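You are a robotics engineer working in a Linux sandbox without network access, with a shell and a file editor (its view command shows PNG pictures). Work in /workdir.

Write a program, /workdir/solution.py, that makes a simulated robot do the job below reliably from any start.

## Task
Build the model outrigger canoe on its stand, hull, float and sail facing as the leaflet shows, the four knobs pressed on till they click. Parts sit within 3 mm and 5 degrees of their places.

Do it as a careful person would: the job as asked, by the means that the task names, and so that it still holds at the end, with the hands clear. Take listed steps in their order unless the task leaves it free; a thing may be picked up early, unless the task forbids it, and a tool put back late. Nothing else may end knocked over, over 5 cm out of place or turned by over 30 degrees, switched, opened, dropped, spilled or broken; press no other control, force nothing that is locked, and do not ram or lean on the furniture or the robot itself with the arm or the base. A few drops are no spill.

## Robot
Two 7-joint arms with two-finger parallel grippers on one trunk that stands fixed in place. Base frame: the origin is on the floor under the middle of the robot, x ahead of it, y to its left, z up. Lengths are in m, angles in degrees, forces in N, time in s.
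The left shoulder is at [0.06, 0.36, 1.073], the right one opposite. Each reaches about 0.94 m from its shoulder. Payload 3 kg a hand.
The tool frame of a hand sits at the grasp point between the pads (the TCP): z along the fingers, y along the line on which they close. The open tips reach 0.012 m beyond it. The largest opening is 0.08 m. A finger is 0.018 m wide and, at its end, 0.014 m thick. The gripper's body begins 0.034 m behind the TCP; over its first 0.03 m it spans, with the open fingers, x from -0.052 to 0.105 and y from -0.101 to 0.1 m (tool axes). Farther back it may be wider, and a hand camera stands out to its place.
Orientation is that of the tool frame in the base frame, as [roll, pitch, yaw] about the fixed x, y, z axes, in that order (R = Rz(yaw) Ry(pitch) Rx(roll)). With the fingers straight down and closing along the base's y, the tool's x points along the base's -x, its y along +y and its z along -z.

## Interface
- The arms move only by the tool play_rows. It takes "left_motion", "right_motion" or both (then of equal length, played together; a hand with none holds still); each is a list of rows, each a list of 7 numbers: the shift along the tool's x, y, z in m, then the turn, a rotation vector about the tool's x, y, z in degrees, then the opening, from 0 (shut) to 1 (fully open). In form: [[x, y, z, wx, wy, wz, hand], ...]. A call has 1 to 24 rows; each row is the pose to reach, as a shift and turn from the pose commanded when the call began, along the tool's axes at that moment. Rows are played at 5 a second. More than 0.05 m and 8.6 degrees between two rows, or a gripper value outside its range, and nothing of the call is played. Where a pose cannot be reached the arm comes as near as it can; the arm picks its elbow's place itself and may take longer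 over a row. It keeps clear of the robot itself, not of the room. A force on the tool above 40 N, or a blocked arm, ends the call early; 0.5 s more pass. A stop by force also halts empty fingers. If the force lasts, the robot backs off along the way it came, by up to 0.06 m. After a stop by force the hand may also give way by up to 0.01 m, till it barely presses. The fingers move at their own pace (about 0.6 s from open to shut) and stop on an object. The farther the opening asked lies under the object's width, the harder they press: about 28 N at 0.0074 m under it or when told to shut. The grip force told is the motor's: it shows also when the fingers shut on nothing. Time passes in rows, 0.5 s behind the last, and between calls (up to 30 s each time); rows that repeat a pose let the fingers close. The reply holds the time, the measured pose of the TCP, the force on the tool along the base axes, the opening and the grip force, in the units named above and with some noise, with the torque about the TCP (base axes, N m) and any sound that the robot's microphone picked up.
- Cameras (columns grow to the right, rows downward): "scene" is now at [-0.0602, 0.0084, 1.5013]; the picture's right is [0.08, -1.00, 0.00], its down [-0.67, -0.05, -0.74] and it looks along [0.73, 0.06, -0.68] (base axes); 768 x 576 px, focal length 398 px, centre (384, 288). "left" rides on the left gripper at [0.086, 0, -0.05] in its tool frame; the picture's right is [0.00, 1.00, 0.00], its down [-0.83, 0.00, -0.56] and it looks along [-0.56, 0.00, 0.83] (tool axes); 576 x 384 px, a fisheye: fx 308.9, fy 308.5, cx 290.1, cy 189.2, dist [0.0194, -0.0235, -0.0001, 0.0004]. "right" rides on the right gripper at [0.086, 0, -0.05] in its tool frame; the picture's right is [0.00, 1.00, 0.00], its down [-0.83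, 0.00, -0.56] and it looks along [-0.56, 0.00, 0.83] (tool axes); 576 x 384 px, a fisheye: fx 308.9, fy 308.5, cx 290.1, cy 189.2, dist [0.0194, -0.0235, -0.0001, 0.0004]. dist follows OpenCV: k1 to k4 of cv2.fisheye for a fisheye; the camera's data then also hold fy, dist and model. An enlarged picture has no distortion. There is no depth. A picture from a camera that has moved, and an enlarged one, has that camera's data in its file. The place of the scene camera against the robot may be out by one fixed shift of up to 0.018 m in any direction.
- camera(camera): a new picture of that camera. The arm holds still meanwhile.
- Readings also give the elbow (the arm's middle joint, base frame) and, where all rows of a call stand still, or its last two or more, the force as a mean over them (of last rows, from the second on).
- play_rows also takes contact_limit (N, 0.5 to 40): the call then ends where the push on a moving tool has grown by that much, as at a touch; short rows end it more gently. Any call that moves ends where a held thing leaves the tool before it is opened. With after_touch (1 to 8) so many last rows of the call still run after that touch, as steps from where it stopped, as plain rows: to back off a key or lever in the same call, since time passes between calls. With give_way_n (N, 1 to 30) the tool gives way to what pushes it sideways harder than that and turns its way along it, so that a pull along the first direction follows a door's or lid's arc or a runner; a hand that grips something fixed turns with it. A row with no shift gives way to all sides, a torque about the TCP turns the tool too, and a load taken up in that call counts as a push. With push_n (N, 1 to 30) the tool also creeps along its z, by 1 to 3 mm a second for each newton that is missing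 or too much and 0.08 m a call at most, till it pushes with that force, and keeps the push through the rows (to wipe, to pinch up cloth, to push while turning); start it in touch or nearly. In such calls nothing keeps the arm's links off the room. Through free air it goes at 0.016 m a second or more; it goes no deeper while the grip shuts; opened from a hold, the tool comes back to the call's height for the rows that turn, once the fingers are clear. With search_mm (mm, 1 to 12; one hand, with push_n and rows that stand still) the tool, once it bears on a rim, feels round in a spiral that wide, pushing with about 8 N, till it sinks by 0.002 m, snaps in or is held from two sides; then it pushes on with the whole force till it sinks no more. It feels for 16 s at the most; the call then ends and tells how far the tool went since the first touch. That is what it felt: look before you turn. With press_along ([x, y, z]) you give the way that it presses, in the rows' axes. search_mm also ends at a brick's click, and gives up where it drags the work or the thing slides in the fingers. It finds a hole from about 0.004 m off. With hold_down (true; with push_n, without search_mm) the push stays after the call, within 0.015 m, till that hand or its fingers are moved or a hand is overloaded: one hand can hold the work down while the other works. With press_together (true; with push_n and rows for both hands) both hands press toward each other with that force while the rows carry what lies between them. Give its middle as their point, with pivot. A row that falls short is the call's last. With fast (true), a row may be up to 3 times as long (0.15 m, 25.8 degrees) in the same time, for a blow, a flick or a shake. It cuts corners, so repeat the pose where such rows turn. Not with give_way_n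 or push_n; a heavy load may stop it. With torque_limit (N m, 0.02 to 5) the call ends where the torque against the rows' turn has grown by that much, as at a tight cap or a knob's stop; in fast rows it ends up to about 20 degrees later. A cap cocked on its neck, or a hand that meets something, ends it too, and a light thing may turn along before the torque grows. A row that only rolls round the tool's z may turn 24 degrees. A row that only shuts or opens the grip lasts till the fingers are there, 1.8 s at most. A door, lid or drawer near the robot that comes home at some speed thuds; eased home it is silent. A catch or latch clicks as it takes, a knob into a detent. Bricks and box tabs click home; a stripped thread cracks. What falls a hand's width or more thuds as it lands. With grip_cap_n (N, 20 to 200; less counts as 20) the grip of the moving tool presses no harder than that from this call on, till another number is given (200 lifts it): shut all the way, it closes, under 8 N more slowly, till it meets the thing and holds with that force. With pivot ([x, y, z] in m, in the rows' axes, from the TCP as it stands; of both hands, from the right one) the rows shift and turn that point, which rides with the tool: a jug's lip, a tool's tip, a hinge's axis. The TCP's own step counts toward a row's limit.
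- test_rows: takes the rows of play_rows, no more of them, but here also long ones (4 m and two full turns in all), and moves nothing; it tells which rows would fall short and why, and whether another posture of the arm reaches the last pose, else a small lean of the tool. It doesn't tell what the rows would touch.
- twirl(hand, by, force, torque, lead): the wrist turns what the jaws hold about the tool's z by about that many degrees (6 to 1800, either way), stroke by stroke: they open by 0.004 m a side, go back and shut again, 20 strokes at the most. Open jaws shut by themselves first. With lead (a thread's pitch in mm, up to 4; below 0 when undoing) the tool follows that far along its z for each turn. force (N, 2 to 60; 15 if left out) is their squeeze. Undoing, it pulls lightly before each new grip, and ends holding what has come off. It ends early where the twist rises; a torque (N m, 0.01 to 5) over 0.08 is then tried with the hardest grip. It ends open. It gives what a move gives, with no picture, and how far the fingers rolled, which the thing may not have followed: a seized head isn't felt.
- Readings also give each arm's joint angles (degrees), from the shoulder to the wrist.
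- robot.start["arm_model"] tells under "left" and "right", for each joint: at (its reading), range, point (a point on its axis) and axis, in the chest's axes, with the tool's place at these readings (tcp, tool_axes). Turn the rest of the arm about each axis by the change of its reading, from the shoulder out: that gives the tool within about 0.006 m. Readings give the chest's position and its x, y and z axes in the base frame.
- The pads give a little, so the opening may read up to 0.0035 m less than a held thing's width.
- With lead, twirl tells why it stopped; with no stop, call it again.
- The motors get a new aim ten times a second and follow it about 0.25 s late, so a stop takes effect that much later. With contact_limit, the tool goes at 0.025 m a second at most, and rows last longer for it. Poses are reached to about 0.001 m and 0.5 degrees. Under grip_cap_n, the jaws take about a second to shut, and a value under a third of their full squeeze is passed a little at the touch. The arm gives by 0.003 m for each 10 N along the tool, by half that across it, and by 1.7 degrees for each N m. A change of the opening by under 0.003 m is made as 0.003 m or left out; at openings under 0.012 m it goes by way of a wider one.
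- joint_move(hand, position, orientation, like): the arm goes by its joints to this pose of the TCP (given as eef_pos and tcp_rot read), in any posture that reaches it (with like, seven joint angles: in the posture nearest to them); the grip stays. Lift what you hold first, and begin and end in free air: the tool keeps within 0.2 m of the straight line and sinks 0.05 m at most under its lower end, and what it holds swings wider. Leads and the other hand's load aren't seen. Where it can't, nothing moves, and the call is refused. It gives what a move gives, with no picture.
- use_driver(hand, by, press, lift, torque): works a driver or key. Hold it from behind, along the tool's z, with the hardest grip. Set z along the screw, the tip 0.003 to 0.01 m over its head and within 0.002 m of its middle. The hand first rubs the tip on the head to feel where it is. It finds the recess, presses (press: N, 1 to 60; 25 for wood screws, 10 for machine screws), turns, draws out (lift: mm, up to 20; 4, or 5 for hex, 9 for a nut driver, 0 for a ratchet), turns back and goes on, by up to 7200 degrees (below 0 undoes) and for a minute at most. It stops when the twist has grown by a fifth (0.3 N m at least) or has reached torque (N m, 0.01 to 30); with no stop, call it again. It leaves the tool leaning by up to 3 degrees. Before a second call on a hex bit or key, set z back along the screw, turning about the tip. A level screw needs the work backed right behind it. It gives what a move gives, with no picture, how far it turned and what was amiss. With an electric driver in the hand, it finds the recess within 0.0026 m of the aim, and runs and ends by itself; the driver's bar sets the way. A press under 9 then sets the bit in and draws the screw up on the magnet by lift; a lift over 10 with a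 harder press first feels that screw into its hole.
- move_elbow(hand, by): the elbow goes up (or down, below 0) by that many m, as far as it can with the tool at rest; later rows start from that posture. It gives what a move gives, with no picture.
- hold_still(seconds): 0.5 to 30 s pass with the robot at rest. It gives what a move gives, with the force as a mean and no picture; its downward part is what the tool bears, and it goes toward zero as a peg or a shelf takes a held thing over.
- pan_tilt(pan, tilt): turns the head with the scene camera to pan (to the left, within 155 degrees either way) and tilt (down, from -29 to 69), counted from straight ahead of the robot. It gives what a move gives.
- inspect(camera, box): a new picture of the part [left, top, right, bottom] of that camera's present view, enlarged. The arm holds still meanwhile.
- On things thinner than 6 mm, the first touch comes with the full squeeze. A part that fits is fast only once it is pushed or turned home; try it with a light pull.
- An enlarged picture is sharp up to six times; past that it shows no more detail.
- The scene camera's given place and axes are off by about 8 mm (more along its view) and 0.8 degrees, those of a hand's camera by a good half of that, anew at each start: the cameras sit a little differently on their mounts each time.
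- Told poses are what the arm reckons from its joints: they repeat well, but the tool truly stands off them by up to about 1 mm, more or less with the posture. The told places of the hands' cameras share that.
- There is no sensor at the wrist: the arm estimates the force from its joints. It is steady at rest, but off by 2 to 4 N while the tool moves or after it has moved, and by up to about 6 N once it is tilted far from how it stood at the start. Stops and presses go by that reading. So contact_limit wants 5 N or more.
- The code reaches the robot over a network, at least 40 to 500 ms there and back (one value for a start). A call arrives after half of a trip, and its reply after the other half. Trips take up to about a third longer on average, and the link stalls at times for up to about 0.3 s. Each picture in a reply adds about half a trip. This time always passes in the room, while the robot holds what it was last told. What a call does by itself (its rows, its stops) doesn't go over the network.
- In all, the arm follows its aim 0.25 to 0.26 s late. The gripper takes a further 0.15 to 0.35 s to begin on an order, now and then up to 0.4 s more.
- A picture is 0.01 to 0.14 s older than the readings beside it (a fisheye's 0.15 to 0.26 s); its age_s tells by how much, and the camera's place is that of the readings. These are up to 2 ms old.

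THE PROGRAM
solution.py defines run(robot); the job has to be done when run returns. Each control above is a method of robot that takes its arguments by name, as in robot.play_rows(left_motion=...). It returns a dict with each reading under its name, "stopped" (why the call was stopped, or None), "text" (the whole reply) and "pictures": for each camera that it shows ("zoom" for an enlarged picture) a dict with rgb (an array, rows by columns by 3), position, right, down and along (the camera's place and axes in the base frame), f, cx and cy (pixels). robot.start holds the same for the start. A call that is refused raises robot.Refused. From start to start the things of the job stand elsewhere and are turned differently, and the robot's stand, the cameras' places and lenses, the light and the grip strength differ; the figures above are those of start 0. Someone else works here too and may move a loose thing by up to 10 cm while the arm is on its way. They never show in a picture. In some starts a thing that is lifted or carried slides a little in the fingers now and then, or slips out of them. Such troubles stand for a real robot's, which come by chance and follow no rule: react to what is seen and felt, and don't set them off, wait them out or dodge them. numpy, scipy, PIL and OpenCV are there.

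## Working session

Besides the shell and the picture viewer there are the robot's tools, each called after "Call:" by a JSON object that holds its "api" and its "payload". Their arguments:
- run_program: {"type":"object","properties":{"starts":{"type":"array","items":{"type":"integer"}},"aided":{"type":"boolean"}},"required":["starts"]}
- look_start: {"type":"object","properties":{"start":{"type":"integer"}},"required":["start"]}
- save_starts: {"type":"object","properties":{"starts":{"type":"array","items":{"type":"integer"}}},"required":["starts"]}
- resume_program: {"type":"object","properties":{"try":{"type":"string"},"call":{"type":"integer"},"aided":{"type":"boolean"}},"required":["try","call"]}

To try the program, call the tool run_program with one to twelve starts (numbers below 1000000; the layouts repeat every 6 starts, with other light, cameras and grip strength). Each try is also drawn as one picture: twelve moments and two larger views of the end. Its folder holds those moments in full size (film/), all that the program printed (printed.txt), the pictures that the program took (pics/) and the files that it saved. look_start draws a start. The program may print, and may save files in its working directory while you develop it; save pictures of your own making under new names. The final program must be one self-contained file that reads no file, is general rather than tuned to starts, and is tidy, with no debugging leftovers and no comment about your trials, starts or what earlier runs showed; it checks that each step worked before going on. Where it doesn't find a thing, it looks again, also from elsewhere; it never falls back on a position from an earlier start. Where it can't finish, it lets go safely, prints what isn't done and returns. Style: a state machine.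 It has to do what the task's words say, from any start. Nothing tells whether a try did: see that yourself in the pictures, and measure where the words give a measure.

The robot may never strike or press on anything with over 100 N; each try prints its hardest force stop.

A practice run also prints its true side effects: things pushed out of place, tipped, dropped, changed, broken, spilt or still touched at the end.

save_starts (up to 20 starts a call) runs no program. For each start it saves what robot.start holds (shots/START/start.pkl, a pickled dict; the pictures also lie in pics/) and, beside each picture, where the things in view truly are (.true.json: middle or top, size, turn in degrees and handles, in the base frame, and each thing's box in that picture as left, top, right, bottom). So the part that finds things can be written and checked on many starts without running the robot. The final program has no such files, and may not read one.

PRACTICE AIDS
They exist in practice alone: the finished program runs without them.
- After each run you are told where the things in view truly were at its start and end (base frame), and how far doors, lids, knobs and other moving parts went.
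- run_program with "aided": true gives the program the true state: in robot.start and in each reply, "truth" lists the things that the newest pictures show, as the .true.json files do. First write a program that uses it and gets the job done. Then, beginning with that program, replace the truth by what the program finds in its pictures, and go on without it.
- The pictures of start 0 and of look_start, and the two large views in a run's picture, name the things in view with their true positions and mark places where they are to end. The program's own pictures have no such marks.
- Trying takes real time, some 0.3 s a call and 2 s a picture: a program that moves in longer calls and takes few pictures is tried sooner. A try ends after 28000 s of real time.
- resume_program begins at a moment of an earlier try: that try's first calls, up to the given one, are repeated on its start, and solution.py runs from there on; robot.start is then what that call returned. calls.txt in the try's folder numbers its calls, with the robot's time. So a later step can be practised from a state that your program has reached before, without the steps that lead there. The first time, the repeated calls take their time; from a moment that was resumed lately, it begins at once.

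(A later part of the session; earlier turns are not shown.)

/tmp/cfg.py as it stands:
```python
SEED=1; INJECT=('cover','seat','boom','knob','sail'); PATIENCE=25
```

```bash
cd /workdir && sed -n 331,700p src/80_job.py; cat dev/inject.py dev/hooks.py dev/build.py
```

```text
                    top = itertools.product(np.linspace(0.56, 0.95, 40), np.linspace(*HALVES[hand.side], 70), [room.height])
                    hand.balance = view.balance = view.tint_at(np.array(list(top)))
                measure_table(room, views)
            take_stock(room, views, KIT)
            if not room.missing():
                break
        self.stand_home = room.the('stand').pose
        self.work_place = flat(room.front + 0.1, self.stand_home[1, 3], room.height, -90)
        return self.review if room.missing() else self.choose

    def review(self):
        """See what is still where it was, and look closely wherever a missing part may lie."""
        room, self.unsure = self.room, False
        for places in OVERVIEWS:
            views = self.overview(places)
            if places is OVERVIEWS[0]:
                confirm(room, views)
            take_stock(room, views, ('leaflet', 'holder', 'sail'))
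            for kind in (kind for kind in room.missing() if kind in PINCHES):
                for _ in range(KIT[kind] - len(room.all(kind))):
                    if not any(self.examine(kind, point) for point in leads(room, views, kind)):
                        break
            if not room.missing():
                break
        return self.choose

    # ---- states: making room

    def choose(self):
        """The next step in the leaflet's order, and the part for it; first, though, what has to be set aside."""
        room = self.room
        if not room.to_do():
            return self.return_stand
        if self.step is not room.to_do()[0]:
            self.step, self.twist = room.to_do()[0], 0
        parts = [thing for thing in room.loose() if thing.kind == self.step.kind]
        if not parts:
            raise Lost(f'no {self.step.kind} is in sight')
        for self.thing, self.twist in itertools.product(parts, TWISTS.get(self.step.kind, (0,))):
            if self.in_place(self.thing):
                return self.press if self.step.kind == 'knob' else self.fitted
        crowded = self.step.kind == 'hull' or self.stand_is_away()
        if self.set_aside(thing for thing in room.loose() if (thing.kind != 'sail' or thing in parts) and (
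                thing.astray or (crowded and thing.kind not in ('hull', 'sail') and self.in_the_way(thing)))):
            return self.pick_aside
        if self.step.kind != 'hull' and self.stand_is_away():
            self.place = self.work_place
            if room.can_slide(self.place) and self.plan_slide(self.place):
                return self.slide_stand
            self.work_place = room.the('stand').pose
        plans = [(self.plan_step(thing, self.step), thing) for thing in parts]
        if any(plan for plan, _ in plans):
            self.thing = min((pair for pair in plans if pair[0]), key=lambda pair: pair[0].cost)[1]
            return self.pick
        return self.make_room

    def set_aside(self, things):
        """Choose the first of the things for which there is a spare place."""
        for self.thing in things:
            for self.place in self.spare_places(self.thing):
                return True
        return False

    def make_room(self):
        """No grip serves both ends: move the part itself, else what lies next to it, else the stand."""
        parts = [thing for thing in self.room.loose() if thing.kind == self.step.kind]
        if self.set_aside(thing for thing in parts if thing.kind != 'sail'):
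            return self.pick_aside
        for thing in parts:
            near = sorted(self.neighbours(thing), key=lambda other: cKDTree(other.cloud).query(thing.middle)[0])
            if self.set_aside(near):
                return self.pick_aside
            for self.place in self.stand_places(thing):
                return self.slide_stand
        raise Trouble(f'no grip serves the {self.step.name}')

    def pick_aside(self):
        self.patience -= DETOUR
        self.hand = self.grasp(self.thing, lambda keep: self.room.plan(
            self.free_hands(), self.thing, [self.place], keep=keep)).hand
        self.lift(self.hand)
        return self.hold_up if self.thing.kind == 'sail' else self.put_down

    def put_down(self):
        """Set the load down, at the spare place if there is one, and see how it has come to rest."""
        room, hand, thing = self.room, self.hand, self.thing
        spare, self.place = [] if self.place is None else [self.place[None]], None
        self.set_down(hand, itertools.chain(spare, self.places_to_let_go(hand)))
        if thing.astray or lean_of(thing.pose) > 1:
            room.forget(thing)
            if not self.examine(thing.kind, thing.middle):
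                raise Lost(f'the {thing.kind} is not where it was let go')
        else:
            self.find(hand.look(thing.corners, 0.15), thing, on_table(thing.kind))
        return self.review if self.unsure else self.choose

    def hold_up(self):
        """A fallen sail is held upright by its lower end, for the other hand to take it by its top."""
        room, hand, sail = self.room, self.hand, self.thing
        inward = -1 if hand.side == 'left' else 1
        grid = itertools.product((0.06, 0.14), (0.58, 0.68, 0.48), (-0.2, -0.1, 0, 0.1), range(0, 360, 20))
        places = np.array([flat(x, y * inward, room.height + z, yaw) for z, x, y, yaw in grid])
        places = places[(places @ inverse(hand.load.in_tool))[:, 1, 2] * inward > 0.3]
        for place in room.places_for_load(hand, places):
            held = Thing('sail', place)
            if room.is_clear(held, sail) and self.plan_step(held, self.step, [sail]):
                self.travel(hand, place @ inverse(hand.load.in_tool))
                self.find_load(hand.look(sail.corners), hand)
                sail.astray = False
                return self.pick
        raise Trouble('there is no place at which both hands reach the sail')

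    def hold_aside(self):
        """The far cradle is out of reach, and the hull has lain in the stand's way: hold it aside for a while."""
        room, hand = self.room, self.hand
        places = np.array([flat(room.front + x, self.work_place[1, 3] - 0.37, room.height + z, -90)
                           for z in (0.035, 0.07) for x in (0.08, 0.04, 0)])
        place = next((place for place in room.places_for_load(hand, places)
                      if room.is_clear(Thing('hull', place), self.thing)), places[-1])
        self.travel(hand, place @ inverse(hand.load.in_tool))
        self.place = self.work_place
        return self.slide_stand

    def slide_stand(self):
        room, stand = self.room, self.room.the('stand')
        self.patience -= DETOUR
        hand = self.grasp(self.handle(), lambda keep: self.plan_slide(self.place, keep)).hand
        hand.load, in_tool = None, inverse(hand.pose) @ level(stand.pose, room.height)
        try:
            hand.move(self.place @ inverse(in_tool), stride=0.01)
        finally:
            room.shift(stand, level(hand.pose @ in_tool, room.height))
        self.release(hand, 'stand', UP * 0.1)
        self.find(hand.look(stand.corners), stand, on_table('stand'))
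        self.place = None
        if self.other(hand).load:
            return self.bring
        return self.review if any(thing.astray for thing in room.things) else self.choose

    # ---- states: fitting a part

    def pick(self):
        thing, self.place = self.thing, None
        plan = self.grasp(thing, lambda keep: self.plan_step(thing, self.step, keep=keep))
        self.hand, self.twist = plan.hand, TWISTS.get(thing.kind, (0,))[plan.goal]
        helper = self.other(self.hand)
        if helper.load:
            self.release(helper, thing.kind, -0.1 * helper.pose[:3, 2])
        self.lift(self.hand)
        return self.hold_aside if self.stand_is_away() else self.bring

    def bring(self):
        hand, step = self.hand, self.step
        if step.kind == 'hull':
            stand, sightings = self.room.the('stand'), []
            for side in (-0.17, 0.07):
                self.travel(hand, self.goal() @ flat(0.04, side, 0.09) @ inverse(hand.load.in_tool))
                sightings.append(self.see(hand.look(stand.corners), stand, spread_of([2, 2, 0.5], [0.15, 0.15, 1])))
            stand.pose = between(*sightings, 0.5)
        self.travel(hand, raised(self.goal(), step.depth + 0.02) @ inverse(hand.load.in_tool))
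        self.look_at_joint(2.5)
        self.attempt = 0
        return self.align

    def align(self):
        """Hold the part just over its place, square to it."""
        hand, height = self.hand, self.step.depth + HOVER
        for _ in range(3):
            hand.move(raised(self.goal(), height + 3 * MM) @ inverse(hand.load.in_tool), stride=0.006)
            self.look_at_joint(0.8)
            distance, angle = apart(self.thing.pose, raised(self.goal(), height + 3 * MM))
            if distance < 2 * MM and angle < 0.7:
                break
        play = (0.4 if self.step.kind in TIGHT else 1) * MM
        probe = np.array(PROBES[self.attempt]) * (play + 0.2 * MM) - (LEAD.get(self.step.kind, 0), 0)
        aim = turn('z', heading(hand.pose) / DEG) @ np.r_[probe, height]
        for gain in (1, 0.8, 0.6, 0.6, 0.6, 0.6, 0.6, 0.6):
            hand.hop((aim - self.miss()) * (gain, gain, 1))
            if np.linalg.norm((self.miss() - aim)[:2]) < 0.6 * play:
                break
        return self.enter

    def enter(self):
        """Lower the part a little way in; where it stays on the rim, try again close by."""
        hand, step = self.hand, self.step
        short = hand.sink(self.miss()[2] - (step.depth - ENTRY) * (step.base != 'stand'))
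        self.look_at_joint(0.8, 1.5 if step.kind == 'cover' else 0.25)
        if self.miss()[2] < step.depth - 2.6 * MM and short < 2.5 * MM:
            return self.seat
        hand.move(raised(hand.pose, 0.008 + max(short, 0)), stride=0.004)
        self.attempt += 1
        if self.attempt == len(PROBES):
            raise Trouble(f'the {step.name} does not go in')
        self.look_at_joint(1.5)
        return self.align

    def seat(self):
        hand, knob = self.hand, self.step.kind == 'knob'
        short = hand.sink(self.miss()[2] - (1.5 if knob else 0.5) * MM)
        if short > 1.5 * MM:
            hand.move(raised(hand.pose, short - MM), stride=0.004)
        self.release(hand, self.step.kind, UP * (0.02 if knob else 0.04))
        self.thing.pose = self.goal()
        return self.press if knob else self.check

    def press(self):
        """A knob would slide in the pads, so it is pressed home with the shut fingertips."""
        hand, knob = self.hand, self.thing
        top = carry(self.goal(), (0, 0, knob.shape.high[2]))
        if np.linalg.norm(hand.pose[:3, 3] - top) > 0.03:
            plan = self.room.plan(self.free_hands(), Thing('knob', self.goal()), [None], around=self.room.others(knob))
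            if plan is None:
                raise Trouble(f'no hand reaches the {self.step.name}')
            hand = self.hand = plan.hand
            self.travel(hand, raised(self.goal() @ plan.grip, 0.025))
        hand.grip(0)
        for _ in range(3):
            self.find(hand.look(knob.corners, 0.3), knob, spread_of([1.5, 1.5, 0.5], 1))
            hand.move(tool_pose(top + UP * 0.0165, heading(hand.pose) / DEG), stride=0.004)
            clicked = hand.press(PRESS_LIMIT)
            hand.move(raised(hand.pose, 0.015), stride=0.008)
            if clicked:
                return self.fitted
        self.doubts.append(f'the {self.step.name} was pressed hard, but no click was heard')
        return self.fitted

    def check(self):
        """See that the part sits in its place; one that doesn't has to be taken out again."""
        room, thing, step = self.room, self.thing, self.step
        view = self.hand.look(thing.corners, 0.3)
        if step.base != 'stand':
            self.find(view, room.the(step.base), on_table('hull', 1, 0.5))
        thing.pose = self.goal()
        self.find(view, thing, spread_of([1, 1, 2], [2, 2, 1]))
        if self.in_place(thing):
            return self.fitted
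        room.forget(thing)
        raise Trouble(f'the {step.name} does not sit in its place')

    def fitted(self):
        if self.step.base != 'stand':
            self.thing.pose = self.goal()
        self.thing.step, self.thing.astray, self.patience = self.step, False, PATIENCE
        return self.choose

    # ---- states: the end, and troubles

    def return_stand(self):
        """Push the stand back to where it stood, with two fingertips against its near edge."""
        room, stand = self.room, self.room.the('stand')
        pusher = tool_pose((0, -0.094, 0.0175), -90, 30)
        behind = stand.pose @ flat(0, -0.01, 0) @ pusher
        points = cloud_of(room.others(*room.built()))
        pushes = np.arange(self.stand_home[0, 3] - stand.pose[0, 3], 0.01, -0.01)
        for push, hand in itertools.product(pushes, self.hands.values()):
            place = shifted(stand.pose, (push, 0, 0))
            if (room.can_slide(place) and hand.arm.solve((place @ pusher)[None])[1][0]
                    and room.approach(hand, behind, FULL_OPENING, points, 0.05) is not None):
                break
        else:
            return self.finish
        hand.opening = FULL_OPENING
        self.travel(hand, shifted(behind, -0.06 * behind[:3, 2]))
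        hand.move(behind, stride=0.01)
        hand.move(stand.pose @ pusher, stride=0.003)
        hand.move(place @ pusher, stride=0.005)
        room.shift(stand, place)
        hand.move(place @ flat(0, -0.03, 0.01) @ pusher, shifted(place @ pusher, (-0.1, 0, 0.12)), stride=0.01)
        self.find(hand.look(stand.corners), stand, on_table('stand', 10, 4))
        return self.finish

    def finish(self):
        for hand in self.hands.values():
            self.rest(hand)
        if apart(self.room.the('stand').pose, self.stand_home)[0] > 0.04:
            self.doubts.append('the stand is not back where it stood')
        say('The canoe is built' + (', but ' + '; '.join(self.doubts) if self.doubts else '') + '.')
        return None

    def recover(self):
        """Free the hands, put down what is still held, and look at the table anew."""
        self.unsure, self.place = True, None
        for hand in self.hands.values():
            if hand.load and hand.load.is_gone(hand.width):
                self.room.forget(hand.load.thing)
                hand.load = None
            if not hand.load and hand.opening == 0 and hand.width > 2 * MM:
                hand.grip(hand.width + 0.008)
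            if hand.pose[2, 3] < 0.98:
                hand.move(raised(hand.pose, 0.04), stride=0.01)
        for hand in self.hands.values():
            if hand.load:
                self.hand, self.thing = hand, hand.load.thing
                self.room.things += [self.thing] * (self.thing not in self.room.things)
                if self.thing.kind == 'sail':
                    return self.hold_up if hand.load.pinched else self.bring
                return self.put_down
        return self.survey if self.work_place is None else self.review

    def give_up(self):
        for hand in self.hands.values():
            with suppress(Trouble, ValueError):
                if hand.load and not hand.load.is_gone(hand.width):
                    self.set_down(hand, self.places_to_let_go(hand))
            with suppress(Trouble, ValueError):
                if not hand.load or hand.load.is_gone(hand.width):
                    self.release(hand, 'stand', UP * 0.02)
                    self.rest(hand)
        say('Not done:', ', '.join(step.name for step in self.room.to_do()) or 'putting the stand back')
        return None


def run(robot):
    Job(robot).run()
# practice only: let the load go on its way, to try the recovery
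_RNG=np.random.default_rng(SEED); _play=Hand.play; _DONE=set()
def _p(self,poses,**o):
    job=_N['job']; step=job.step
    if self.load and job.state_name in('bring','hold_aside') and step.name not in _DONE and any(w in step.name for w in INJECT) and len(poses)>2 and _RNG.random()<0.6:
        _DONE.add(step.name); k=int(_RNG.integers(2,len(poses)+1)); _play(self,poses[:k],**o)
        small=self.load.thing.shape.radius<0.08; w=_RNG.normal(size=3)*[1,1,0]; w=w/np.linalg.norm(w)*_RNG.uniform(0,8.4)
        n=4 if small else 1; op=min(1,(self.width+0.012)/0.08)
        key=self.side+'_motion'
        self.robot.play_rows(**{key:[[0,0,-0.004*i*small,*map(float,w*i),0] for i in range(1,n+1)]+[[0,0,-0.004*n*small,*map(float,w*n),op]]})
        self.robot.play_rows(**{key:[[0,0,-0.004*i,*map(float,-w*i),op] for i in range(1,n+1)]})
        _log('INJECT',step.name,(self.pose[:3,3]*1e3).round())
        self.call('play_rows',**{key:[[0,0,0,0,0,0,0]]})
    return _play(self,poses,**o)
Hand.play=_p
# ======== development hooks (not part of the final program) ========
import pickle, time, traceback
from PIL import Image
np.set_printoptions(precision=2,suppress=True,linewidth=170)
_LOG=open('log.txt','w',buffering=1); _N=dict(call=0,view=0,job=None,last=None)
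def _log(*a): print(*a,file=_LOG)
def _mm(d): return (d*[1e3,1e3,1e3,1/DEG,1/DEG,1/DEG]).round(2)
_say=say
def say(*w):
    _log('SAY',*[x for x in w if '\n' not in str(x)])
    if not str(w[0]).startswith((' ','time')) and '\n' not in str(w[0]): _say(*w)
_call=Hand.call
def _c(self,name,**kw):
    _N['call']+=1
    try: r=_call(self,name,**kw)
    except Dropped:
        _log(f"c{_N['call']} DROP",self.side,(self.pose[:3,3]*1e3).round(1),self.readings['text'].split('\n')[-1][:80]); raise
    if name not in('inspect','hold_still'):
        m=kw.get(self.side+'_motion'); t=r['text']; extra=[l for l in t.split('\n') if not l.startswith(('left_','right_','time_s','chest','head pan','left j','right j'))]
        _log(f"c{_N['call']} {r['time_s']} {name} {self.side[0]}",len(m) if m else '',{k:v for k,v in kw.items() if 'motion' not in k and name!='joint_move'} or '',(self.pose[:3,3]*1e3).round(1),'yaw %.0f'%(heading(self.pose)/DEG),'F',self.force,'w %.1f g %.0f'%(self.width*1e3,r[self.side+'_grip_force']),'j3 %.0f j7 %.0f ey %.2f'%(*(self.joints[[2,6]]/DEG),r[self.side+'_elbow'][1]),' | '.join(extra))
    return r
Hand.call=_c
def _flush():
    v=_N['last']
    if v is None: return
    _N['last']=None; im=v.rgb.copy()
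    for kind,pose,scene,_ in v.fits:
        for u,w in Outline(v,SHAPES[kind],pose,scene,4).pixels: cv2.circle(im,(int(u*16),int(w*16)),8,(0,255,0),-1,cv2.LINE_AA,4)
    Image.fromarray(im).save('v%03d.jpg'%v.n,quality=88)
    pickle.dump(dict(png=cv2.imencode('.png',v.rgb)[1],f=v.f,cx=v.centre[0]+.5,cy=v.centre[1]+.5,pose=v.pose,balance=v.balance,tcp=v.tcp,width=v.width,side=v.side,things=v.things,fits=[(k,p,e) for k,p,s,e in v.fits],call=v.call),open('v%03d.pkl'%v.n,'wb'))
_look=Hand.look
def _l(self,*a,**k):
    _flush(); v=_look(self,*a,**k); _N['view']+=1; v.n=_N['view']; v.fits=[]; v.tcp=self.pose; v.width=self.width; v.side=self.side; v.call=_N['call']; _N['last']=v
    v.things=[(t.kind,t.pose,t.step and t.step.name) for t in _N['job'].room.things]; _log(f"c{_N['call']} view {v.n} {self.side} f={v.f:.0f}"); return v
Hand.look=_l
_sight=sight
def sight(view,thing,spread,scene):
    f=_sight(view,thing,spread,scene); view.fits.append((thing.kind,f.pose,scene,(thing.pose,spread)))
    if _N['job'].state_name not in('survey','review'): _log(f'   fit {thing.kind} q {f.quality:.2f} p {f.proof:.2f} c {f.colour:.2f} n {f.points:.0f} d',_mm(difference(f.pose,thing.pose)),'at',(f.pose[:3,3]*1e3).round(1),'%.1f'%yaw_of(f.pose),(f.pose[:2,2]/DEG).round(1))
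    return f

_rec=recognise
def recognise(room,views,kind):
    t=_rec(room,views,kind)
    _log('   RECOGNISE',kind,[v.n for v in views],t and ((t.middle*1e3).round(1),'lean %.0f'%lean_of(t.pose),t.astray))
    if t:
        for v in views:
            v.fits.append((kind,t.pose,room.scene(),None)); _N['last']=v; _flush()
    return t
def _wrap(name):
    fn=getattr(Job,name)
    def w(self):
        self.state_name=name; _log(f"== {name} {self.step.name if self.step else ''} (call {_N['call']}, {time.process_time():.0f}s cpu)")
        pickle.dump(_snapshot(self),open(f"s{_N['call']:04d}_{name}.pkl",'wb'))
        r=fn(self)
        if name in('enter','align'): _log('   MISS',self.step.kind,name,r.__name__,'probe',self.attempt,(turn('z',-heading(self.hand.pose)/DEG)@self.miss()*1e3).round(2))
        if name in('survey','review'):
            for t in self.room.things: _log('   ',t.kind,(t.middle*1e3).round(),round(yaw_of(t.pose)),round(lean_of(t.pose)),t.step and t.step.name,'ASTRAY'*t.astray)
            _log('    table',self.room.height,self.room.front,self.room.right,self.room.left)
        return r
    w.__name__=name; setattr(Job,name,w)
import inspect as _insp
_src=[n for n,f in vars(Job).items() if callable(f)]
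for _n in _src[_src.index('calibrate'):]:
    if _n!='set_aside': _wrap(_n)
def _snapshot(job):
    def enc(x):
        if isinstance(x,Hand): return ('H',x.side)
        if isinstance(x,Step): return ('S',STEPS.index(x))
        if isinstance(x,Thing): return ('T',job.room.things.index(x)) if x in job.room.things else None
        if isinstance(x,Plan): return ('P',{k:enc(v) for k,v in vars(x).items()})
        if isinstance(x,Load): return ('L',{k:enc(v) for k,v in vars(x).items()})
        return ('V',x)
    return dict(things=[{k:enc(v) for k,v in vars(t).items()} for t in job.room.things],room={k:v for k,v in vars(job.room).items() if k!='things'},
        job={k:enc(v) for k,v in vars(job).items() if k not in('hands','room') and not callable(v)},hands={s:dict(trust=enc(h.trust),mount=enc(h.mount),balance=enc(h.balance),opening=enc(h.opening),load=enc(h.load)) for s,h in job.hands.items()},
        start={k:v for k,v in _N['start'].items() if k in('arm_model','chest position','chest axes')},lens={s:{k:(v if k!='rgb' else np.zeros(v.shape[:2]+(0,))) for k,v in h.lens.items()} for s,h in job.hands.items()},call=_N['call'],
        readings={k:v for k,v in job.hands['left'].readings.items() if k.startswith(('left','right'))})
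def _restore(job,snap):
    def dec(e):
        if e is None: return None
        t,x=e
        return job.hands[x] if t=='H' else STEPS[x] if t=='S' else job.room.things[x] if t=='T' else Plan(**{k:dec(v) for k,v in x.items()}) if t=='P' else Load(**{k:dec(v) for k,v in x.items()}) if t=='L' else x
    vars(job.room).update(snap['room']); job.room.things=[Thing(**{k:dec(v) for k,v in t.items()}) for t in snap['things']]
    for k,v in snap['job'].items(): setattr(job,k,dec(v))
    for s,d in snap['hands'].items():
        for k,v in d.items(): setattr(job.hands[s],k,dec(v))
_RESUME=None
def run(robot):
    snap=None
    if _RESUME:
        import base64; snap=pickle.loads(base64.b64decode(_RESUME))
        robot.start.update(snap['start']); robot.start['pictures']=snap['lens']; _N['call']=snap['call']
    _N['start']=robot.start; job=_N['job']=Job(robot); job.state_name=''
    if snap:
        _restore(job,snap); job.calibrate=getattr(job,job.state_name)
    try: job.run()
    except Exception: _log(traceback.format_exc()); raise
    finally: _flush()
"""build.py [final] | [resume snapshot.pkl] [extra files]"""
import glob,sys,base64
text=''.join(open(f).read() for f in sorted(glob.glob('/workdir/src/*.py'))).rstrip()+'\n'
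args=sys.argv[1:]
if args[:1]!=['final']:
    text+='\n\n'+open('/workdir/dev/hooks.py').read()
    for a in args:
        if a.endswith('.pkl'): text+='\n_RESUME=%r\n'%base64.b64encode(open(a,'rb').read())
        else: text+='\n\n'+open(a).read()
open('/workdir/solution.py','w').write(text); compile(text,'solution.py','exec'); print(text.count('\n'),'lines')
```

```bash
cd /workdir && echo "SEED=2; INJECT=('stern boom','sail','bow knob of the hull'); PATIENCE=25" > /tmp/cfg.py; python3 dev/build.py /tmp/cfg.py dev/inject.py; export OMP_NUM_THREADS=1 OPENBLAS_NUM_THREADS=1; (timeout 1500 python3 dev/sim.py 1002 1007 > /tmp/sim1.txt 2>&1 &)
```

```text
2324 lines
```

Call:
{"api": "run_program", "payload": {"starts": [0,1,2,3]}}

```text
start 0: the program ran to its end; ended at 1505 s after 830 calls; force stops 0; side effects: cn knob3 on the floor; picture: runs/040_start0/film.png
truly, at the start (base frame, m): canoe stand middle [0.804, 0.092, 0.751], turned -93.0 degrees; canoe hull middle [0.643, 0.061, 0.772], turned -81.0 degrees; outrigger float middle [0.865, 0.28, 0.772], turned 0.0 degrees; canoe sail middle [0.852, -0.254, 0.859], turned 155.0 degrees; deck cover middle [0.826, 0.35, 0.763], turned 163.0 degrees; canoe seat middle [0.606, 0.308, 0.749], turned -85.0 degrees; cross boom middle [0.788, -0.093, 0.745], turned -10.0 degrees; deck cover middle [0.842, 0.444, 0.763], turned 35.0 degrees; canoe seat middle [0.707, 0.4, 0.749], turned -92.0 degrees; cross boom middle [0.809, -0.151, 0.745], turned 2.0 degrees; boom knob middle [0.655, -0.194, 0.747], turned 160.0 degrees; boom knob middle [0.641, -0.245, 0.747], turned 145.0 degrees; boom knob middle [0.697, -0.166, 0.747], turned 165.0 degrees; boom knob middle [0.706, -0.224, 0.747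], turned 162.0 degrees; mast holder middle [0.796, -0.229, 0.756], turned 155.0 degrees; leaflet middle [1.037, 0.025, 0.873], turned -88.0 degrees
truly, at the end (base frame, m): canoe stand middle [0.624, 0.092, 0.751], turned -90.0 degrees; canoe hull middle [0.669, 0.092, 0.789], turned -90.0 degrees; outrigger float middle [0.575, 0.092, 0.789], turned -90.0 degrees; canoe sail middle [0.852, -0.254, 0.859], turned 155.0 degrees; deck cover middle [0.669, -0.056, 0.826], turned -90.0 degrees; canoe seat middle [0.67, 0.177, 0.802], turned 90.0 degrees; cross boom middle [0.622, 0.034, 0.808], turned 0.0 degrees; deck cover middle [0.67, 0.24, 0.826], turned 90.0 degrees; canoe seat middle [0.669, 0.007, 0.802], turned 89.0 degrees; cross boom middle [0.622, 0.15, 0.808], turned -180.0 degrees; boom knob middle [0.67, 0.15, 0.821], turned 144.0 degrees; boom knob middle [0.669, 0.034, 0.821], turned 177.0 degrees; boom knob middle [0.575, 0.034, 0.821], turned 77.0 degrees; boom knob middle [0.366, -0.437, 0.008], turned 128.0 degrees
Trouble: the boom left the right hand
Trouble: the knob left the right hand
Trouble: no grip serves the stern knob of the float
Trouble: no grip serves the stern knob of the float
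Trouble: no grip serves the stern knob of the float
Trouble: no grip serves the stern knob of the float
Trouble: no grip serves the stern knob of the float
Trouble: no grip serves the stern knob of the float
Trouble: no grip serves the stern knob of the float
Trouble: no grip serves the stern knob of the float
Trouble: no grip serves the stern knob of the float
Not done: stern knob of the float, sail

start 1: the program ran to its end; ended at 1386 s after 901 calls; force stops 2, the hardest at 49 N; side effects: cn sail is still touched; picture: runs/040_start1/film.png
truly, at the start (base frame, m): canoe stand middle [0.829, 0.074, 0.751], turned -77.0 degrees; canoe hull middle [0.624, 0.056, 0.772], turned -91.0 degrees; outrigger float middle [0.812, 0.268, 0.772], turned -1.0 degrees; canoe sail middle [0.85, -0.276, 0.859], turned 153.0 degrees; deck cover middle [0.874, 0.346, 0.763], turned -153.0 degrees; canoe seat middle [0.78, 0.332, 0.749], turned -109.0 degrees; cross boom middle [0.802, -0.104, 0.745], turned -8.0 degrees; deck cover middle [0.804, 0.46, 0.763], turned 37.0 degrees; canoe seat middle [0.63, 0.388, 0.749], turned -99.0 degrees; cross boom middle [0.805, -0.15, 0.745], turned 2.0 degrees; boom knob middle [0.598, -0.184, 0.747], turned 168.0 degrees; boom knob middle [0.681, -0.155, 0.747], turned 169.0 degrees; boom knob middle [0.636, -0.168, 0.747], turned 179.0 degrees; boom knob middle [0.667, -0.217, 0.747], turned 169.0 degrees; mast holder middle [0.796, -0.249, 0.756], turned 153.0 degrees
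truly, at the end (base frame, m): canoe stand middle [0.624, 0.072, 0.751], turned -90.0 degrees; canoe hull middle [0.669, 0.072, 0.789], turned -90.0 degrees; outrigger float middle [0.574, 0.071, 0.789], turned -90.0 degrees; canoe sail middle [0.512, -0.213, 0.923], turned -7.0 degrees; deck cover middle [0.668, 0.219, 0.826], turned 90.0 degrees; canoe seat middle [0.669, -0.013, 0.802], turned 90.0 degrees; cross boom middle [0.62, 0.014, 0.808], turned 1.0 degrees; deck cover middle [0.669, -0.076, 0.826], turned -90.0 degrees; canoe seat middle [0.668, 0.156, 0.802], turned -90.0 degrees; cross boom middle [0.622, 0.129, 0.808], turned 0.0 degrees; boom knob middle [0.669, 0.014, 0.821], turned 138.0 degrees; boom knob middle [0.574, 0.129, 0.821], turned -69.0 degrees; boom knob middle [0.574, 0.013, 0.821], turned -69.0 degrees; boom knob middle [0.668, 0.13, 0.821], turned 161.0 degrees; mast holder middle [0.796, -0.249, 0.756], turned 153.0 degrees
Trouble: the boom left the right hand
Trouble: the boom left the right hand
Trouble: the knob left the right hand
Trouble: the right arm was stopped: stopped in row 11 (right hand): the arm was blocked (forearm on something outside); the commanded pose is now the measured one
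Trouble: the sail left the right hand
Trouble: the right arm was stopped: stopped in row 11 (right hand): the arm was blocked; the commanded pose is now the measured one
Trouble: the right arm was stopped: stopped in row 3 (right hand): the arm was blocked; the commanded pose is now the measured one
Trouble: the right arm was stopped: stopped in row 2 (right hand): the arm was blocked; the commanded pose is now the measured one
Trouble: the right arm was stopped: stopped in row 4 (right hand): the arm was blocked; the commanded pose is now the measured one
Trouble: the right arm was stopped: stopped in row 5 (right hand): the arm was blocked; the commanded pose is now the measured one
Trouble: the right arm was stopped: stopped in row 3 (right hand): the arm was blocked; the commanded pose is now the measured one
Trouble: the right arm was stopped: stopped in row 3 (right hand): the arm was blocked; the commanded pose is now the measured one
Not done: sail

start 2: the program ran to its end; ended at 696 s after 444 calls; force stops 0; side effects: none; picture: runs/040_start2/film.png
truly, at the start (base frame, m): canoe stand middle [0.812, 0.076, 0.751], turned -86.0 degrees; canoe hull middle [0.673, 0.027, 0.772], turned -91.0 degrees; outrigger float middle [0.95, 0.273, 0.772], turned 5.0 degrees; canoe sail middle [0.861, -0.255, 0.859], turned 171.0 degrees; deck cover middle [0.785, 0.361, 0.763], turned 176.0 degrees; canoe seat middle [0.649, 0.298, 0.749], turned -108.0 degrees; cross boom middle [0.805, -0.115, 0.745], turned -2.0 degrees; deck cover middle [0.894, 0.451, 0.763], turned 29.0 degrees; canoe seat middle [0.66, 0.367, 0.749], turned -65.0 degrees; cross boom middle [0.828, -0.168, 0.745], turned 6.0 degrees; boom knob middle [0.623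, -0.209, 0.747], turned -152.0 degrees; boom knob middle [0.708, -0.278, 0.747], turned -169.0 degrees; boom knob middle [0.613, -0.061, 0.747], turned -162.0 degrees; boom knob middle [0.672, -0.231, 0.747], turned 158.0 degrees
truly, at the end (base frame, m): canoe stand middle [0.612, 0.077, 0.751], turned -90.0 degrees; canoe hull middle [0.657, 0.076, 0.789], turned -90.0 degrees; outrigger float middle [0.562, 0.077, 0.789], turned -90.0 degrees; canoe sail middle [0.861, -0.255, 0.859], turned 171.0 degrees; deck cover middle [0.658, -0.071, 0.826], turned -89.0 degrees; canoe seat middle [0.649, 0.298, 0.749], turned -108.0 degrees; cross boom middle [0.805, -0.115, 0.745], turned -2.0 degrees; deck cover middle [0.657, 0.224, 0.826], turned 90.0 degrees; canoe seat middle [0.658, -0.009, 0.802], turned -90.0 degrees; cross boom middle [0.828, -0.168, 0.745], turned 6.0 degrees; boom knob middle [0.623, -0.209, 0.747], turned -152.0 degrees; boom knob middle [0.708, -0.278, 0.747], turned -169.0 degrees; boom knob middle [0.625, -0.272, 0.747], turned -102.0 degrees; boom knob middle [0.672, -0.231, 0.747], turned 158.0 degrees
Trouble: the float left the left hand
Trouble: there is no free way for the left hand
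Trouble: there is no free way for the left hand
Trouble: there is no free way for the left hand
Trouble: there is no free way for the left hand
Trouble: there is no free way for the left hand
Trouble: there is no free way for the left hand
Not done: stern seat, bow boom, stern boom, bow knob of the hull, stern knob of the hull, bow knob of the float, stern knob of the float, sail

start 3: the program ran to its end; ended at 1432 s after 883 calls; force stops 0; side effects: cn sail is still touched; picture: runs/040_start3/film.png
truly, at the start (base frame, m): canoe stand middle [0.808, 0.098, 0.751], turned -98.0 degrees; canoe hull middle [0.662, 0.077, 0.772], turned -91.0 degrees; outrigger float middle [0.843, 0.269, 0.772], turned -2.0 degrees; canoe sail middle [0.89, -0.255, 0.859], turned 152.0 degrees; deck cover middle [0.823, 0.354, 0.763], turned -171.0 degrees; canoe seat middle [0.615, 0.337, 0.749], turned -80.0 degrees; cross boom middle [0.871, -0.083, 0.745], turned 0.0 degrees; deck cover middle [0.722, 0.469, 0.763], turned 18.0 degrees; canoe seat middle [0.825, 0.443, 0.749], turned -130.0 degrees; cross boom middle [0.795, -0.152, 0.745], turned 1.0 degrees; boom knob middle [0.579, -0.171, 0.747], turned -155.0 degrees; boom knob middle [0.742, -0.294, 0.747], turned -170.0 degrees; boom knob middle [0.722, -0.078, 0.747], turned -142.0 degrees; boom knob middle [0.675, -0.149, 0.747], turned 158.0 degrees; mast holder middle [0.836, -0.227, 0.756], turned 152.0 degrees
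truly, at the end (base frame, m): canoe stand middle [0.623, 0.1, 0.751], turned -90.0 degrees; canoe hull middle [0.668, 0.1, 0.789], turned -91.0 degrees; outrigger float middle [0.573, 0.1, 0.789], turned -90.0 degrees; canoe sail middle [0.709, -0.1, 0.961], turned -95.0 degrees; deck cover middle [0.669, 0.248, 0.826], turned 90.0 degrees; canoe seat middle [0.669, 0.185, 0.802], turned 90.0 degrees; cross boom middle [0.621, 0.157, 0.808], turned 0.0 degrees; deck cover middle [0.667, -0.048, 0.826], turned -90.0 degrees; canoe seat middle [0.668, 0.015, 0.802], turned 89.0 degrees; cross boom middle [0.62, 0.042, 0.808], turned 0.0 degrees; boom knob middle [0.669, 0.158, 0.821], turned -96.0 degrees; boom knob middle [0.668, 0.042, 0.821], turned 111.0 degrees; boom knob middle [0.573, 0.158, 0.821], turned 109.0 degrees; boom knob middle [0.573, 0.042, 0.821], turned 126.0 degrees; mast holder middle [0.836, -0.227, 0.756], turned 152.0 degrees
Trouble: the stand is not where it was
Trouble: the boom left the right hand
Trouble: the knob left the right hand
Trouble: the right arm was stopped: stopped in row 10 (right hand): the arm was blocked (forearm on something outside); the commanded pose is now the measured one
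Trouble: the right arm was stopped: stopped in row 5 (right hand): the arm was blocked; the commanded pose is now the measured one
Trouble: the sail left the right hand
Trouble: the right arm was stopped: stopped in row 12 (right hand): the arm was blocked (forearm on something outside); the commanded pose is now the measured one
Trouble: the right arm was stopped: stopped in row 2 (right hand): the arm was blocked (forearm on something outside); the commanded pose is now the measured one
Trouble: the right arm was stopped: stopped in row 2 (right hand): the arm was blocked (forearm on something outside); the commanded pose is now the measured one
Trouble: the right arm was stopped: stopped in row 2 (right hand): the arm was blocked (forearm on something outside); the commanded pose is now the measured one
Trouble: the right arm was stopped: stopped in row 2 (right hand): the arm was blocked (forearm on something outside); the commanded pose is now the measured one
Trouble: the right arm was stopped: stopped in row 2 (right hand): the arm was blocked (forearm on something outside); the commanded pose is now the measured one
Trouble: the right arm was stopped: stopped in row 2 (right hand): the arm was blocked; the commanded pose is now the measured one
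Not done: sail
```

```bash
cd /workdir && for s in 2 3; do echo "--- $s"; grep -nE "SAY|DROP|INJECT|RECOGNISE" runs/040_start$s/log.txt | cut -c1-170 | head -24; done; cat /tmp/sim1.txt | tail -12
```

```text
--- 2
199:c166 DROP left [690.5 501.1 782.7] stopped in row 3 (left hand): the held thing left the tool; the commanded pose i
200:SAY Trouble: the float left the left hand
237:   RECOGNISE float [33, 34, 35, 36] (array([677.9, 501.4, 772. ]), 'lean 0', False)
483:SAY Trouble: there is no free way for the left hand
520:SAY Trouble: there is no free way for the left hand
555:SAY Trouble: there is no free way for the left hand
590:SAY Trouble: there is no free way for the left hand
625:SAY Trouble: there is no free way for the left hand
660:SAY Trouble: there is no free way for the left hand
667:SAY Not done: stern seat, bow boom, stern boom, bow knob of the hull, stern knob of the hull, bow knob of the float, stern knob of the float, sail
--- 3
69:SAY Trouble: the stand is not where it was
504:INJECT stern boom [833. -82. 813.]
505:c362 DROP right [821.9 -83.7 843.4] head pan, tilt: [2.5, 35.2]
506:SAY Trouble: the boom left the right hand
536:   RECOGNISE boom [74, 75, 76] (array([884.4, -70.2, 744.9]), 'lean 0', False)
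623:INJECT bow knob of the hull [ 737. -275.  842.]
624:c444 DROP right [ 737.7 -269.1  873.5] head pan, tilt: [2.5, 35.2]
625:SAY Trouble: the knob left the right hand
659:   RECOGNISE knob [89, 90, 91, 92] (array([ 713.2, -357. ,  747.5]), 'lean 180', True)
703:SAY Trouble: the right arm was stopped: stopped in row 10 (right hand): the arm was blocked (forearm on something outside); the commanded pose is now the measured one
708:SAY Trouble: the right arm was stopped: stopped in row 5 (right hand): the arm was blocked; the commanded pose is now the measured one
743:   RECOGNISE knob [98, 99, 100, 101] (array([ 671.8, -349.5,  748.1]), 'lean 89', True)
824:   RECOGNISE knob [108, 109, 110, 111] (array([ 670.3, -342.7,  747.4]), 'lean 0', False)
1079:INJECT sail [ 746.  -61. 1043.]
1080:c802 DROP right [ 746.3  -61.  1047.2] stops so far: 2
1081:SAY Trouble: the sail left the right hand
1120:   RECOGNISE sail [145, 146, 147, 148] (array([875.2,  -0.6, 745.5]), 'lean 90', True)
1162:SAY Trouble: the right arm was stopped: stopped in row 12 (right hand): the arm was blocked (forearm on something outside); the commanded pose is now the measured on
1167:SAY Trouble: the right arm was stopped: stopped in row 2 (right hand): the arm was blocked (forearm on something outside); the commanded pose is now the measured one
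1172:SAY Trouble: the right arm was stopped: stopped in row 2 (right hand): the arm was blocked (forearm on something outside); the commanded pose is now the measured one
1176:SAY Trouble: the right arm was stopped: stopped in row 2 (right hand): the arm was blocked (forearm on something outside); the commanded pose is now the measured one
1180:SAY Trouble: the right arm was stopped: stopped in row 2 (right hand): the arm was blocked (forearm on something outside); the commanded pose is now the measured one
1184:SAY Trouble: the right arm was stopped: stopped in row 2 (right hand): the arm was blocked (forearm on something outside); the commanded pose is now the measured one
1188:SAY Trouble: the right arm was stopped: stopped in row 2 (right hand): the arm was blocked; the commanded pose is now the measured one
1002 OK 69 [] slide_stand:
1003 OK 93 [] slide_stand:
1004 OK 82 [] p_aside:float [l 8/0] p_aside:knob [r 16/0] slide_stand:
1005 OK 81 [] slide_stand:
1006 OK 62 [] slide_stand:
1007 OK 60 [] slide_stand:
```

View /workdir/runs/040_start2/film.png

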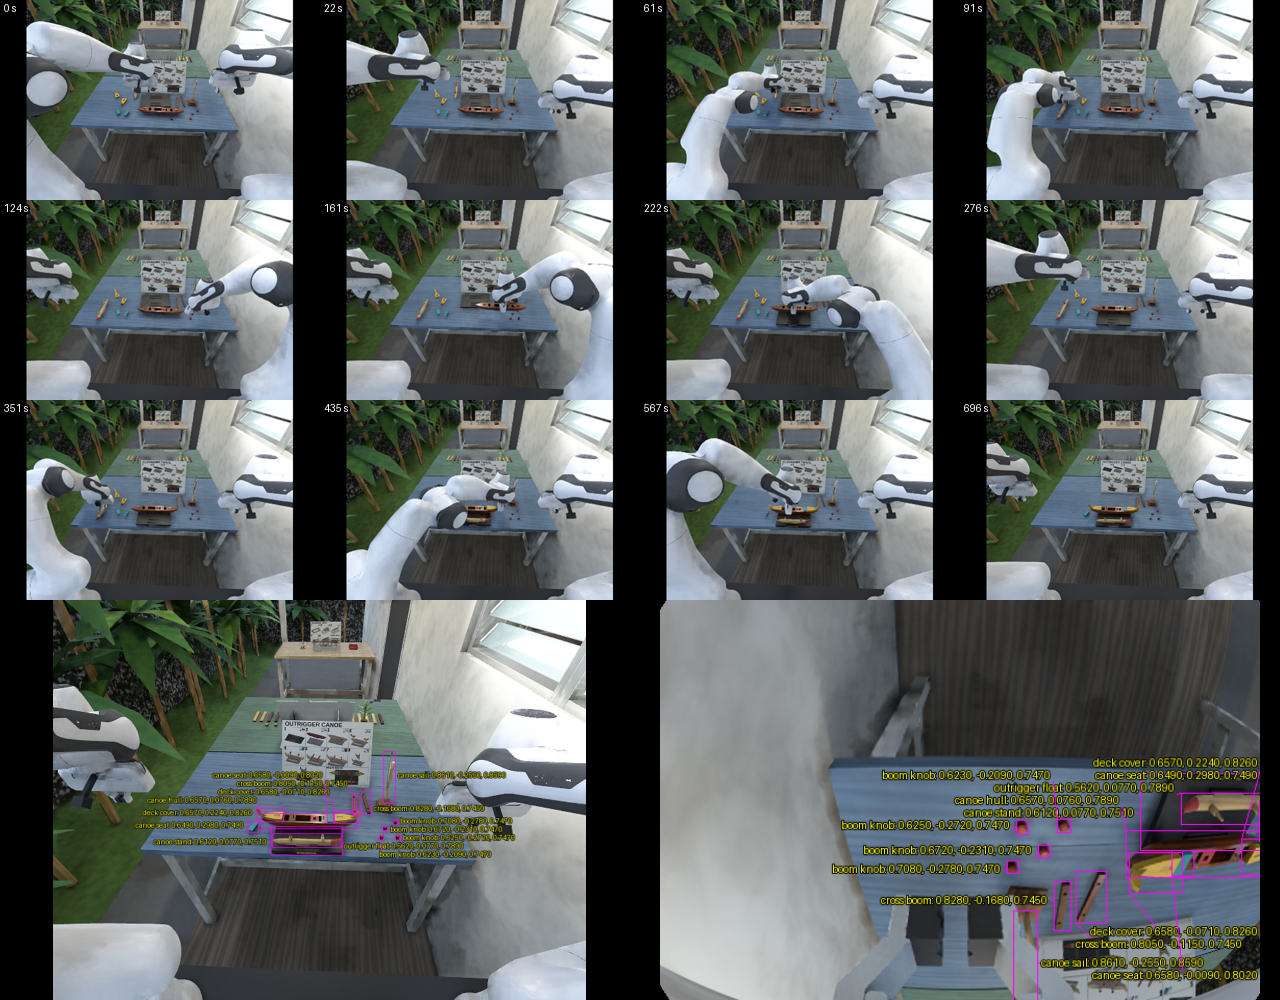

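```bash
cd /workdir && sed -n 474,500p runs/040_start2/log.txt | cut -c1-170; ls runs/040_start2/*pick.pkl | tail -7; cat dev/lib.py | head -50; cat dev/why.py; sed -n 62,74p runs/040_start3/log.txt | cut -c1-170
```

```text
c362 555.7 play_rows l 2  [574.2  92.4 777. ] yaw -90 F [ 2.1 -1.3  1.3] w 22.7 g 32 j3 9 j7 -55 ey 0.27 
c363 556.7 play_rows l 2  [561.3  92.8 777.7] yaw -90 F [5.1 0.2 1.3] w 22.7 g 31 j3 9 j7 -54 ey 0.27 
c364 558.5 play_rows l 2  [561.3  92.9 777.6] yaw -90 F [-0.4 -0.1  0.7] w 30.4 g 0 j3 9 j7 -54 ey 0.27 
c365 561.1 play_rows l 10  [559.6  92.2 876.1] yaw -90 F [ 1.1 -0.1  0.7] w 30.4 g 0 j3 13 j7 -57 ey 0.29 
c367 view 67 left f=372
   fit stand q 0.61 p 0.65 c 0.95 n 327 d [ 0.53 -0.88  0.01 -0.01  0.   -0.5 ] at [612.3  76.4 740. ] -89.8 [0. 0.]
== choose stern seat (call 367, 100s cpu)
== make_room stern seat (call 367, 100s cpu)
== pick_aside stern seat (call 367, 102s cpu)
SAY Trouble: there is no free way for the left hand
== recover stern seat (call 367, 102s cpu)
c368 567.0 play_rows l 5  [560.2  92.2 917. ] yaw -90 F [1.1 1.8 0.5] w 33.6 g 0 j3 14 j7 -58 ey 0.30 
== review stern seat (call 368, 102s cpu)
c369 569.5 play_rows l 6  [556.4 171.  998.2] yaw -54 F [1.5 1.  0.4] w 0.0 g 24 j3 10 j7 -38 ey 0.33 
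c370 571.3 play_rows l 6  [ 552.2  250.6 1079.2] yaw -18 F [2.5 0.  0.5] w 0.0 g 24 j3 8 j7 -10 ey 0.35 
c371 572.5 play_rows l 3  [ 549.4  289.3 1121.3] yaw 0 F [1.7 0.2 0. ] w 0.0 g 24 j3 10 j7 8 ey 0.35 
c372 573.5 play_rows l 2  [ 550.5  289.2 1120.7] yaw 0 F [2.3 0.5 0. ] w 0.0 g 24 j3 10 j7 8 ey 0.34 
c374 view 68 left f=285
c375 578.0 play_rows l 6  [ 475.8  484.5 1067.9] yaw -0 F [1.6 0.5 0.3] w 0.0 g 24 j3 -7 j7 -16 ey 0.36 
c376 579.0 play_rows l 2  [ 449.3  550.  1050.7] yaw -0 F [ 2.1 -0.4  1.9] w 0.0 g 24 j3 -12 j7 -22 ey 0.37 
c377 581.3 play_rows r 6  [ 514.2 -187.3 1117.5] yaw 0 F [-1.8  0.5  0.5] w 0.0 g 24 j3 2 j7 27 ey -0.37 
c378 582.1 play_rows r 1  [ 529.7 -160.5 1130.8] yaw -0 F [-2.5  1.4 -0.3] w 0.0 g 24 j3 4 j7 30 ey -0.36 
c379 583.1 play_rows r 2  [ 529.6 -160.4 1130.4] yaw 0 F [-2.1  0.3  0.6] w 0.0 g 24 j3 3 j7 30 ey -0.36 
c381 view 69 right f=286
    stand [612.  76. 751.] -90 0 None 
    hull [657.  77. 789.] -90 0 hull 
    leaflet [1030.   14.  873.] -91 0 None 
runs/040_start2/s0087_pick.pkl
runs/040_start2/s0148_pick.pkl
runs/040_start2/s0206_pick.pkl
runs/040_start2/s0244_pick.pkl
runs/040_start2/s0282_pick.pkl
runs/040_start2/s0320_pick.pkl
import pickle, glob, os, sys, time
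from PIL import Image
def _load(*names):
    for n in names:
        exec(compile(open(n).read(),n,'exec'),globals())
def load(f): return pickle.load(open(f,'rb'))
_load(*sorted(glob.glob('/workdir/src/*.py')))
np.set_printoptions(precision=3,suppress=True,linewidth=200,floatmode="maxprec")
def draw(view,scene,k=1,im=None,col=(0,255,0)):
    if im is None: im=cv2.resize(view.rgb,None,fx=k,fy=k,interpolation=cv2.INTER_CUBIC)
    for pr in scene:
        o=Outline(view,pr[0],pr[1],[q for q in scene if q is not pr],spacing=4)
        for u,v in (o.pixels+0.5)*k-0.5: cv2.circle(im,(int(round(u*16)),int(round(v*16))),10,col,-1,cv2.LINE_AA,4)
    return im
def grid(ims,cols,f='/workdir/pics/m.png'):
    w=max(i.shape[1] for i in ims); h=max(i.shape[0] for i in ims)
    W=np.zeros((h*((len(ims)+cols-1)//cols),w*cols,3),np.uint8)
    for k,i in enumerate(ims): W[(k//cols)*h:(k//cols)*h+i.shape[0],(k%cols)*w:(k%cols)*w+i.shape[1]]=i
    Image.fromarray(W).save(f)
def told_pose(picture):
    axes = np.column_stack([picture['right'], picture['down'], picture['along']])
    return frame(picture['position'], Rotation.from_matrix(axes).as_matrix())
def tcp_of(p):
    h='left' if p['name'][0]=='l' else 'right'; r=p['read']
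    return frame(r[h+'_eef_pos'],Rotation.from_euler('xyz',r[h+'_tcp_rot'],degrees=True).as_matrix()), r[h+'_grip_width']
NOM=frame((0.086,0,-0.0507),Rotation.from_matrix(np.c_[[0,1,0],[-.8273,0,-.5618],[-.5618,0,.8273]]).as_matrix())
def mmdeg(d): return d*[1e3,1e3,1e3,1/DEG,1/DEG,1/DEG]
import json
KIND={'canoe stand':'stand','canoe hull':'hull','outrigger float':'float','canoe sail':'sail','deck cover':'cover','canoe seat':'seat','cross boom':'boom','boom knob':'knob','mast holder':'holder','leaflet':'leaflet'}
def truth(s):
    out={}
    for f in glob.glob(f'/workdir/shots/{s}/pics/*.true.json'):
        for t in json.load(open(f))['things']:
            k=KIND.get(t['name'])
            if k and t['centre'][0]<1.12: out[(k,tuple(t['centre']))]=t
    res=[]
    for (k,c),t in out.items():
        m=SHAPES[k].middle*[1,1,0]
        p=flat(c[0],c[1],0.74,t['yaw'])@frame(-m)
        if k=='sail':
            h=[u for (kk,_),u in out.items() if kk=='holder']; p=flat(*h[0]['centre'][:2],0.7475,t['yaw']) if h else raised(p,0.0075)
        res.append((k,p))
    return res
def cover_shape_(w):
    cov=Shape(); s=w*500
    for e in(-1,1):
        cov.box((-12,12),sorted((e*(s-2),e*(s+17))),(-9,12),'x'); cov.prism([(-13,e*(s+5)),(13,e*(s+5)),(13,e*(s+30)),(-13,e*(s+30))],-36,-6,'x')
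    cov.box((-25,25),(-101,101),(-100,-32),'x'); return cov.finish()
def view_of(run,n):
    d=load(glob.glob(f'/workdir/runs/{run}*')[0]+f'/v{n:03d}.pkl')
exec(open('/workdir/dev/lib.py').read())
def why(J,t,side,top=12):
    room=J.room; h=J.hands[side]; g=grips_on(t); pts=cloud_of(room.things); rows=[]
    for n,(grip,w,c) in g.items():
        pose=t.pose@grip; ok=int(h.arm.solve(pose[None])[1][0])
        poses=[raised(pose,r) for r in np.linspace(0,.045,4)]; B=gripper_boxes(w+.012)
        r=room.room_for(poses,B,pts); r2=room.room_for(poses,B,t.cloud); r3=room.room_for(poses,B,np.zeros((0,3)))
        rows.append([c,w*1e3,np.degrees(np.arccos(-pose[2,2])),heading(pose)/DEG,pose[2,3]*1e3-740,ok,r.min()*1e3,r.min(0).argmin(),r2.min()*1e3,r3.min()*1e3])
    rows.sort(key=lambda r:(-r[5],-r[6])); print('cost width tilt heading z ik room box self table',len(g)); print(np.round(rows[:top],1))
if __name__=='__main__':
    J=job_from(sys.argv[1]); t=[t for t in J.room.loose() if t.kind==sys.argv[2] and (t.astray or 'up' in sys.argv)][0]; why(J,t,sys.argv[3])
    print(J.room.plan([J.hands[sys.argv[3]]],t,[None],around=[]))
c46 80.9 play_rows r 1  [ 604.  -271.1  812.4] yaw 90 F [ 0.5  0.2 -2.4] w 48.1 g 40 j3 4 j7 -78 ey -0.34 
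== slide_stand hull (call 46, 26s cpu)
c47 83.6 play_rows l 6  [572.1 372.  981.4] yaw -39 F [-0.3  1.6  1. ] w 45.4 g 0 j3 4 j7 -40 ey 0.36 
c48 85.5 play_rows l 6  [693.8 193.8 915.5] yaw -78 F [-1.1  1.1  1.8] w 45.4 g 0 j3 12 j7 -58 ey 0.33 
c49 87.2 play_rows l 5  [757.4 105.3 816.2] yaw -97 F [ 0.2 -0.1  1.6] w 45.4 g 0 j3 14 j7 -70 ey 0.29 
c51 view 10 left f=262
   fit stand q 0.21 p 0.22 c 0.40 n 715 d [-13.13  -2.11   0.06   0.02  -0.01   3.12] at [792.5  97.1 740.1] -93.8 [-0. -0.]
SAY Trouble: the stand is not where it was
== recover hull (call 51, 27s cpu)
c52 90.8 play_rows l 5  [756.3 105.7 856.7] yaw -97 F [-0.4 -0.9  0.9] w 45.4 g 0 j3 15 j7 -70 ey 0.29 
c53 92.5 play_rows r 5  [ 603.4 -271.8  852.1] yaw 90 F [ 0.6  0.1 -3. ] w 48.1 g 40 j3 5 j7 -78 ey -0.34 
== put_down hull (call 53, 27s cpu)
c54 97.0 play_rows l 6  [675.3 225.3 937.4] yaw -71 F [-0.4 -1.1  1.1] w 45.4 g 0 j3 12 j7 -55 ey 0.34 
```

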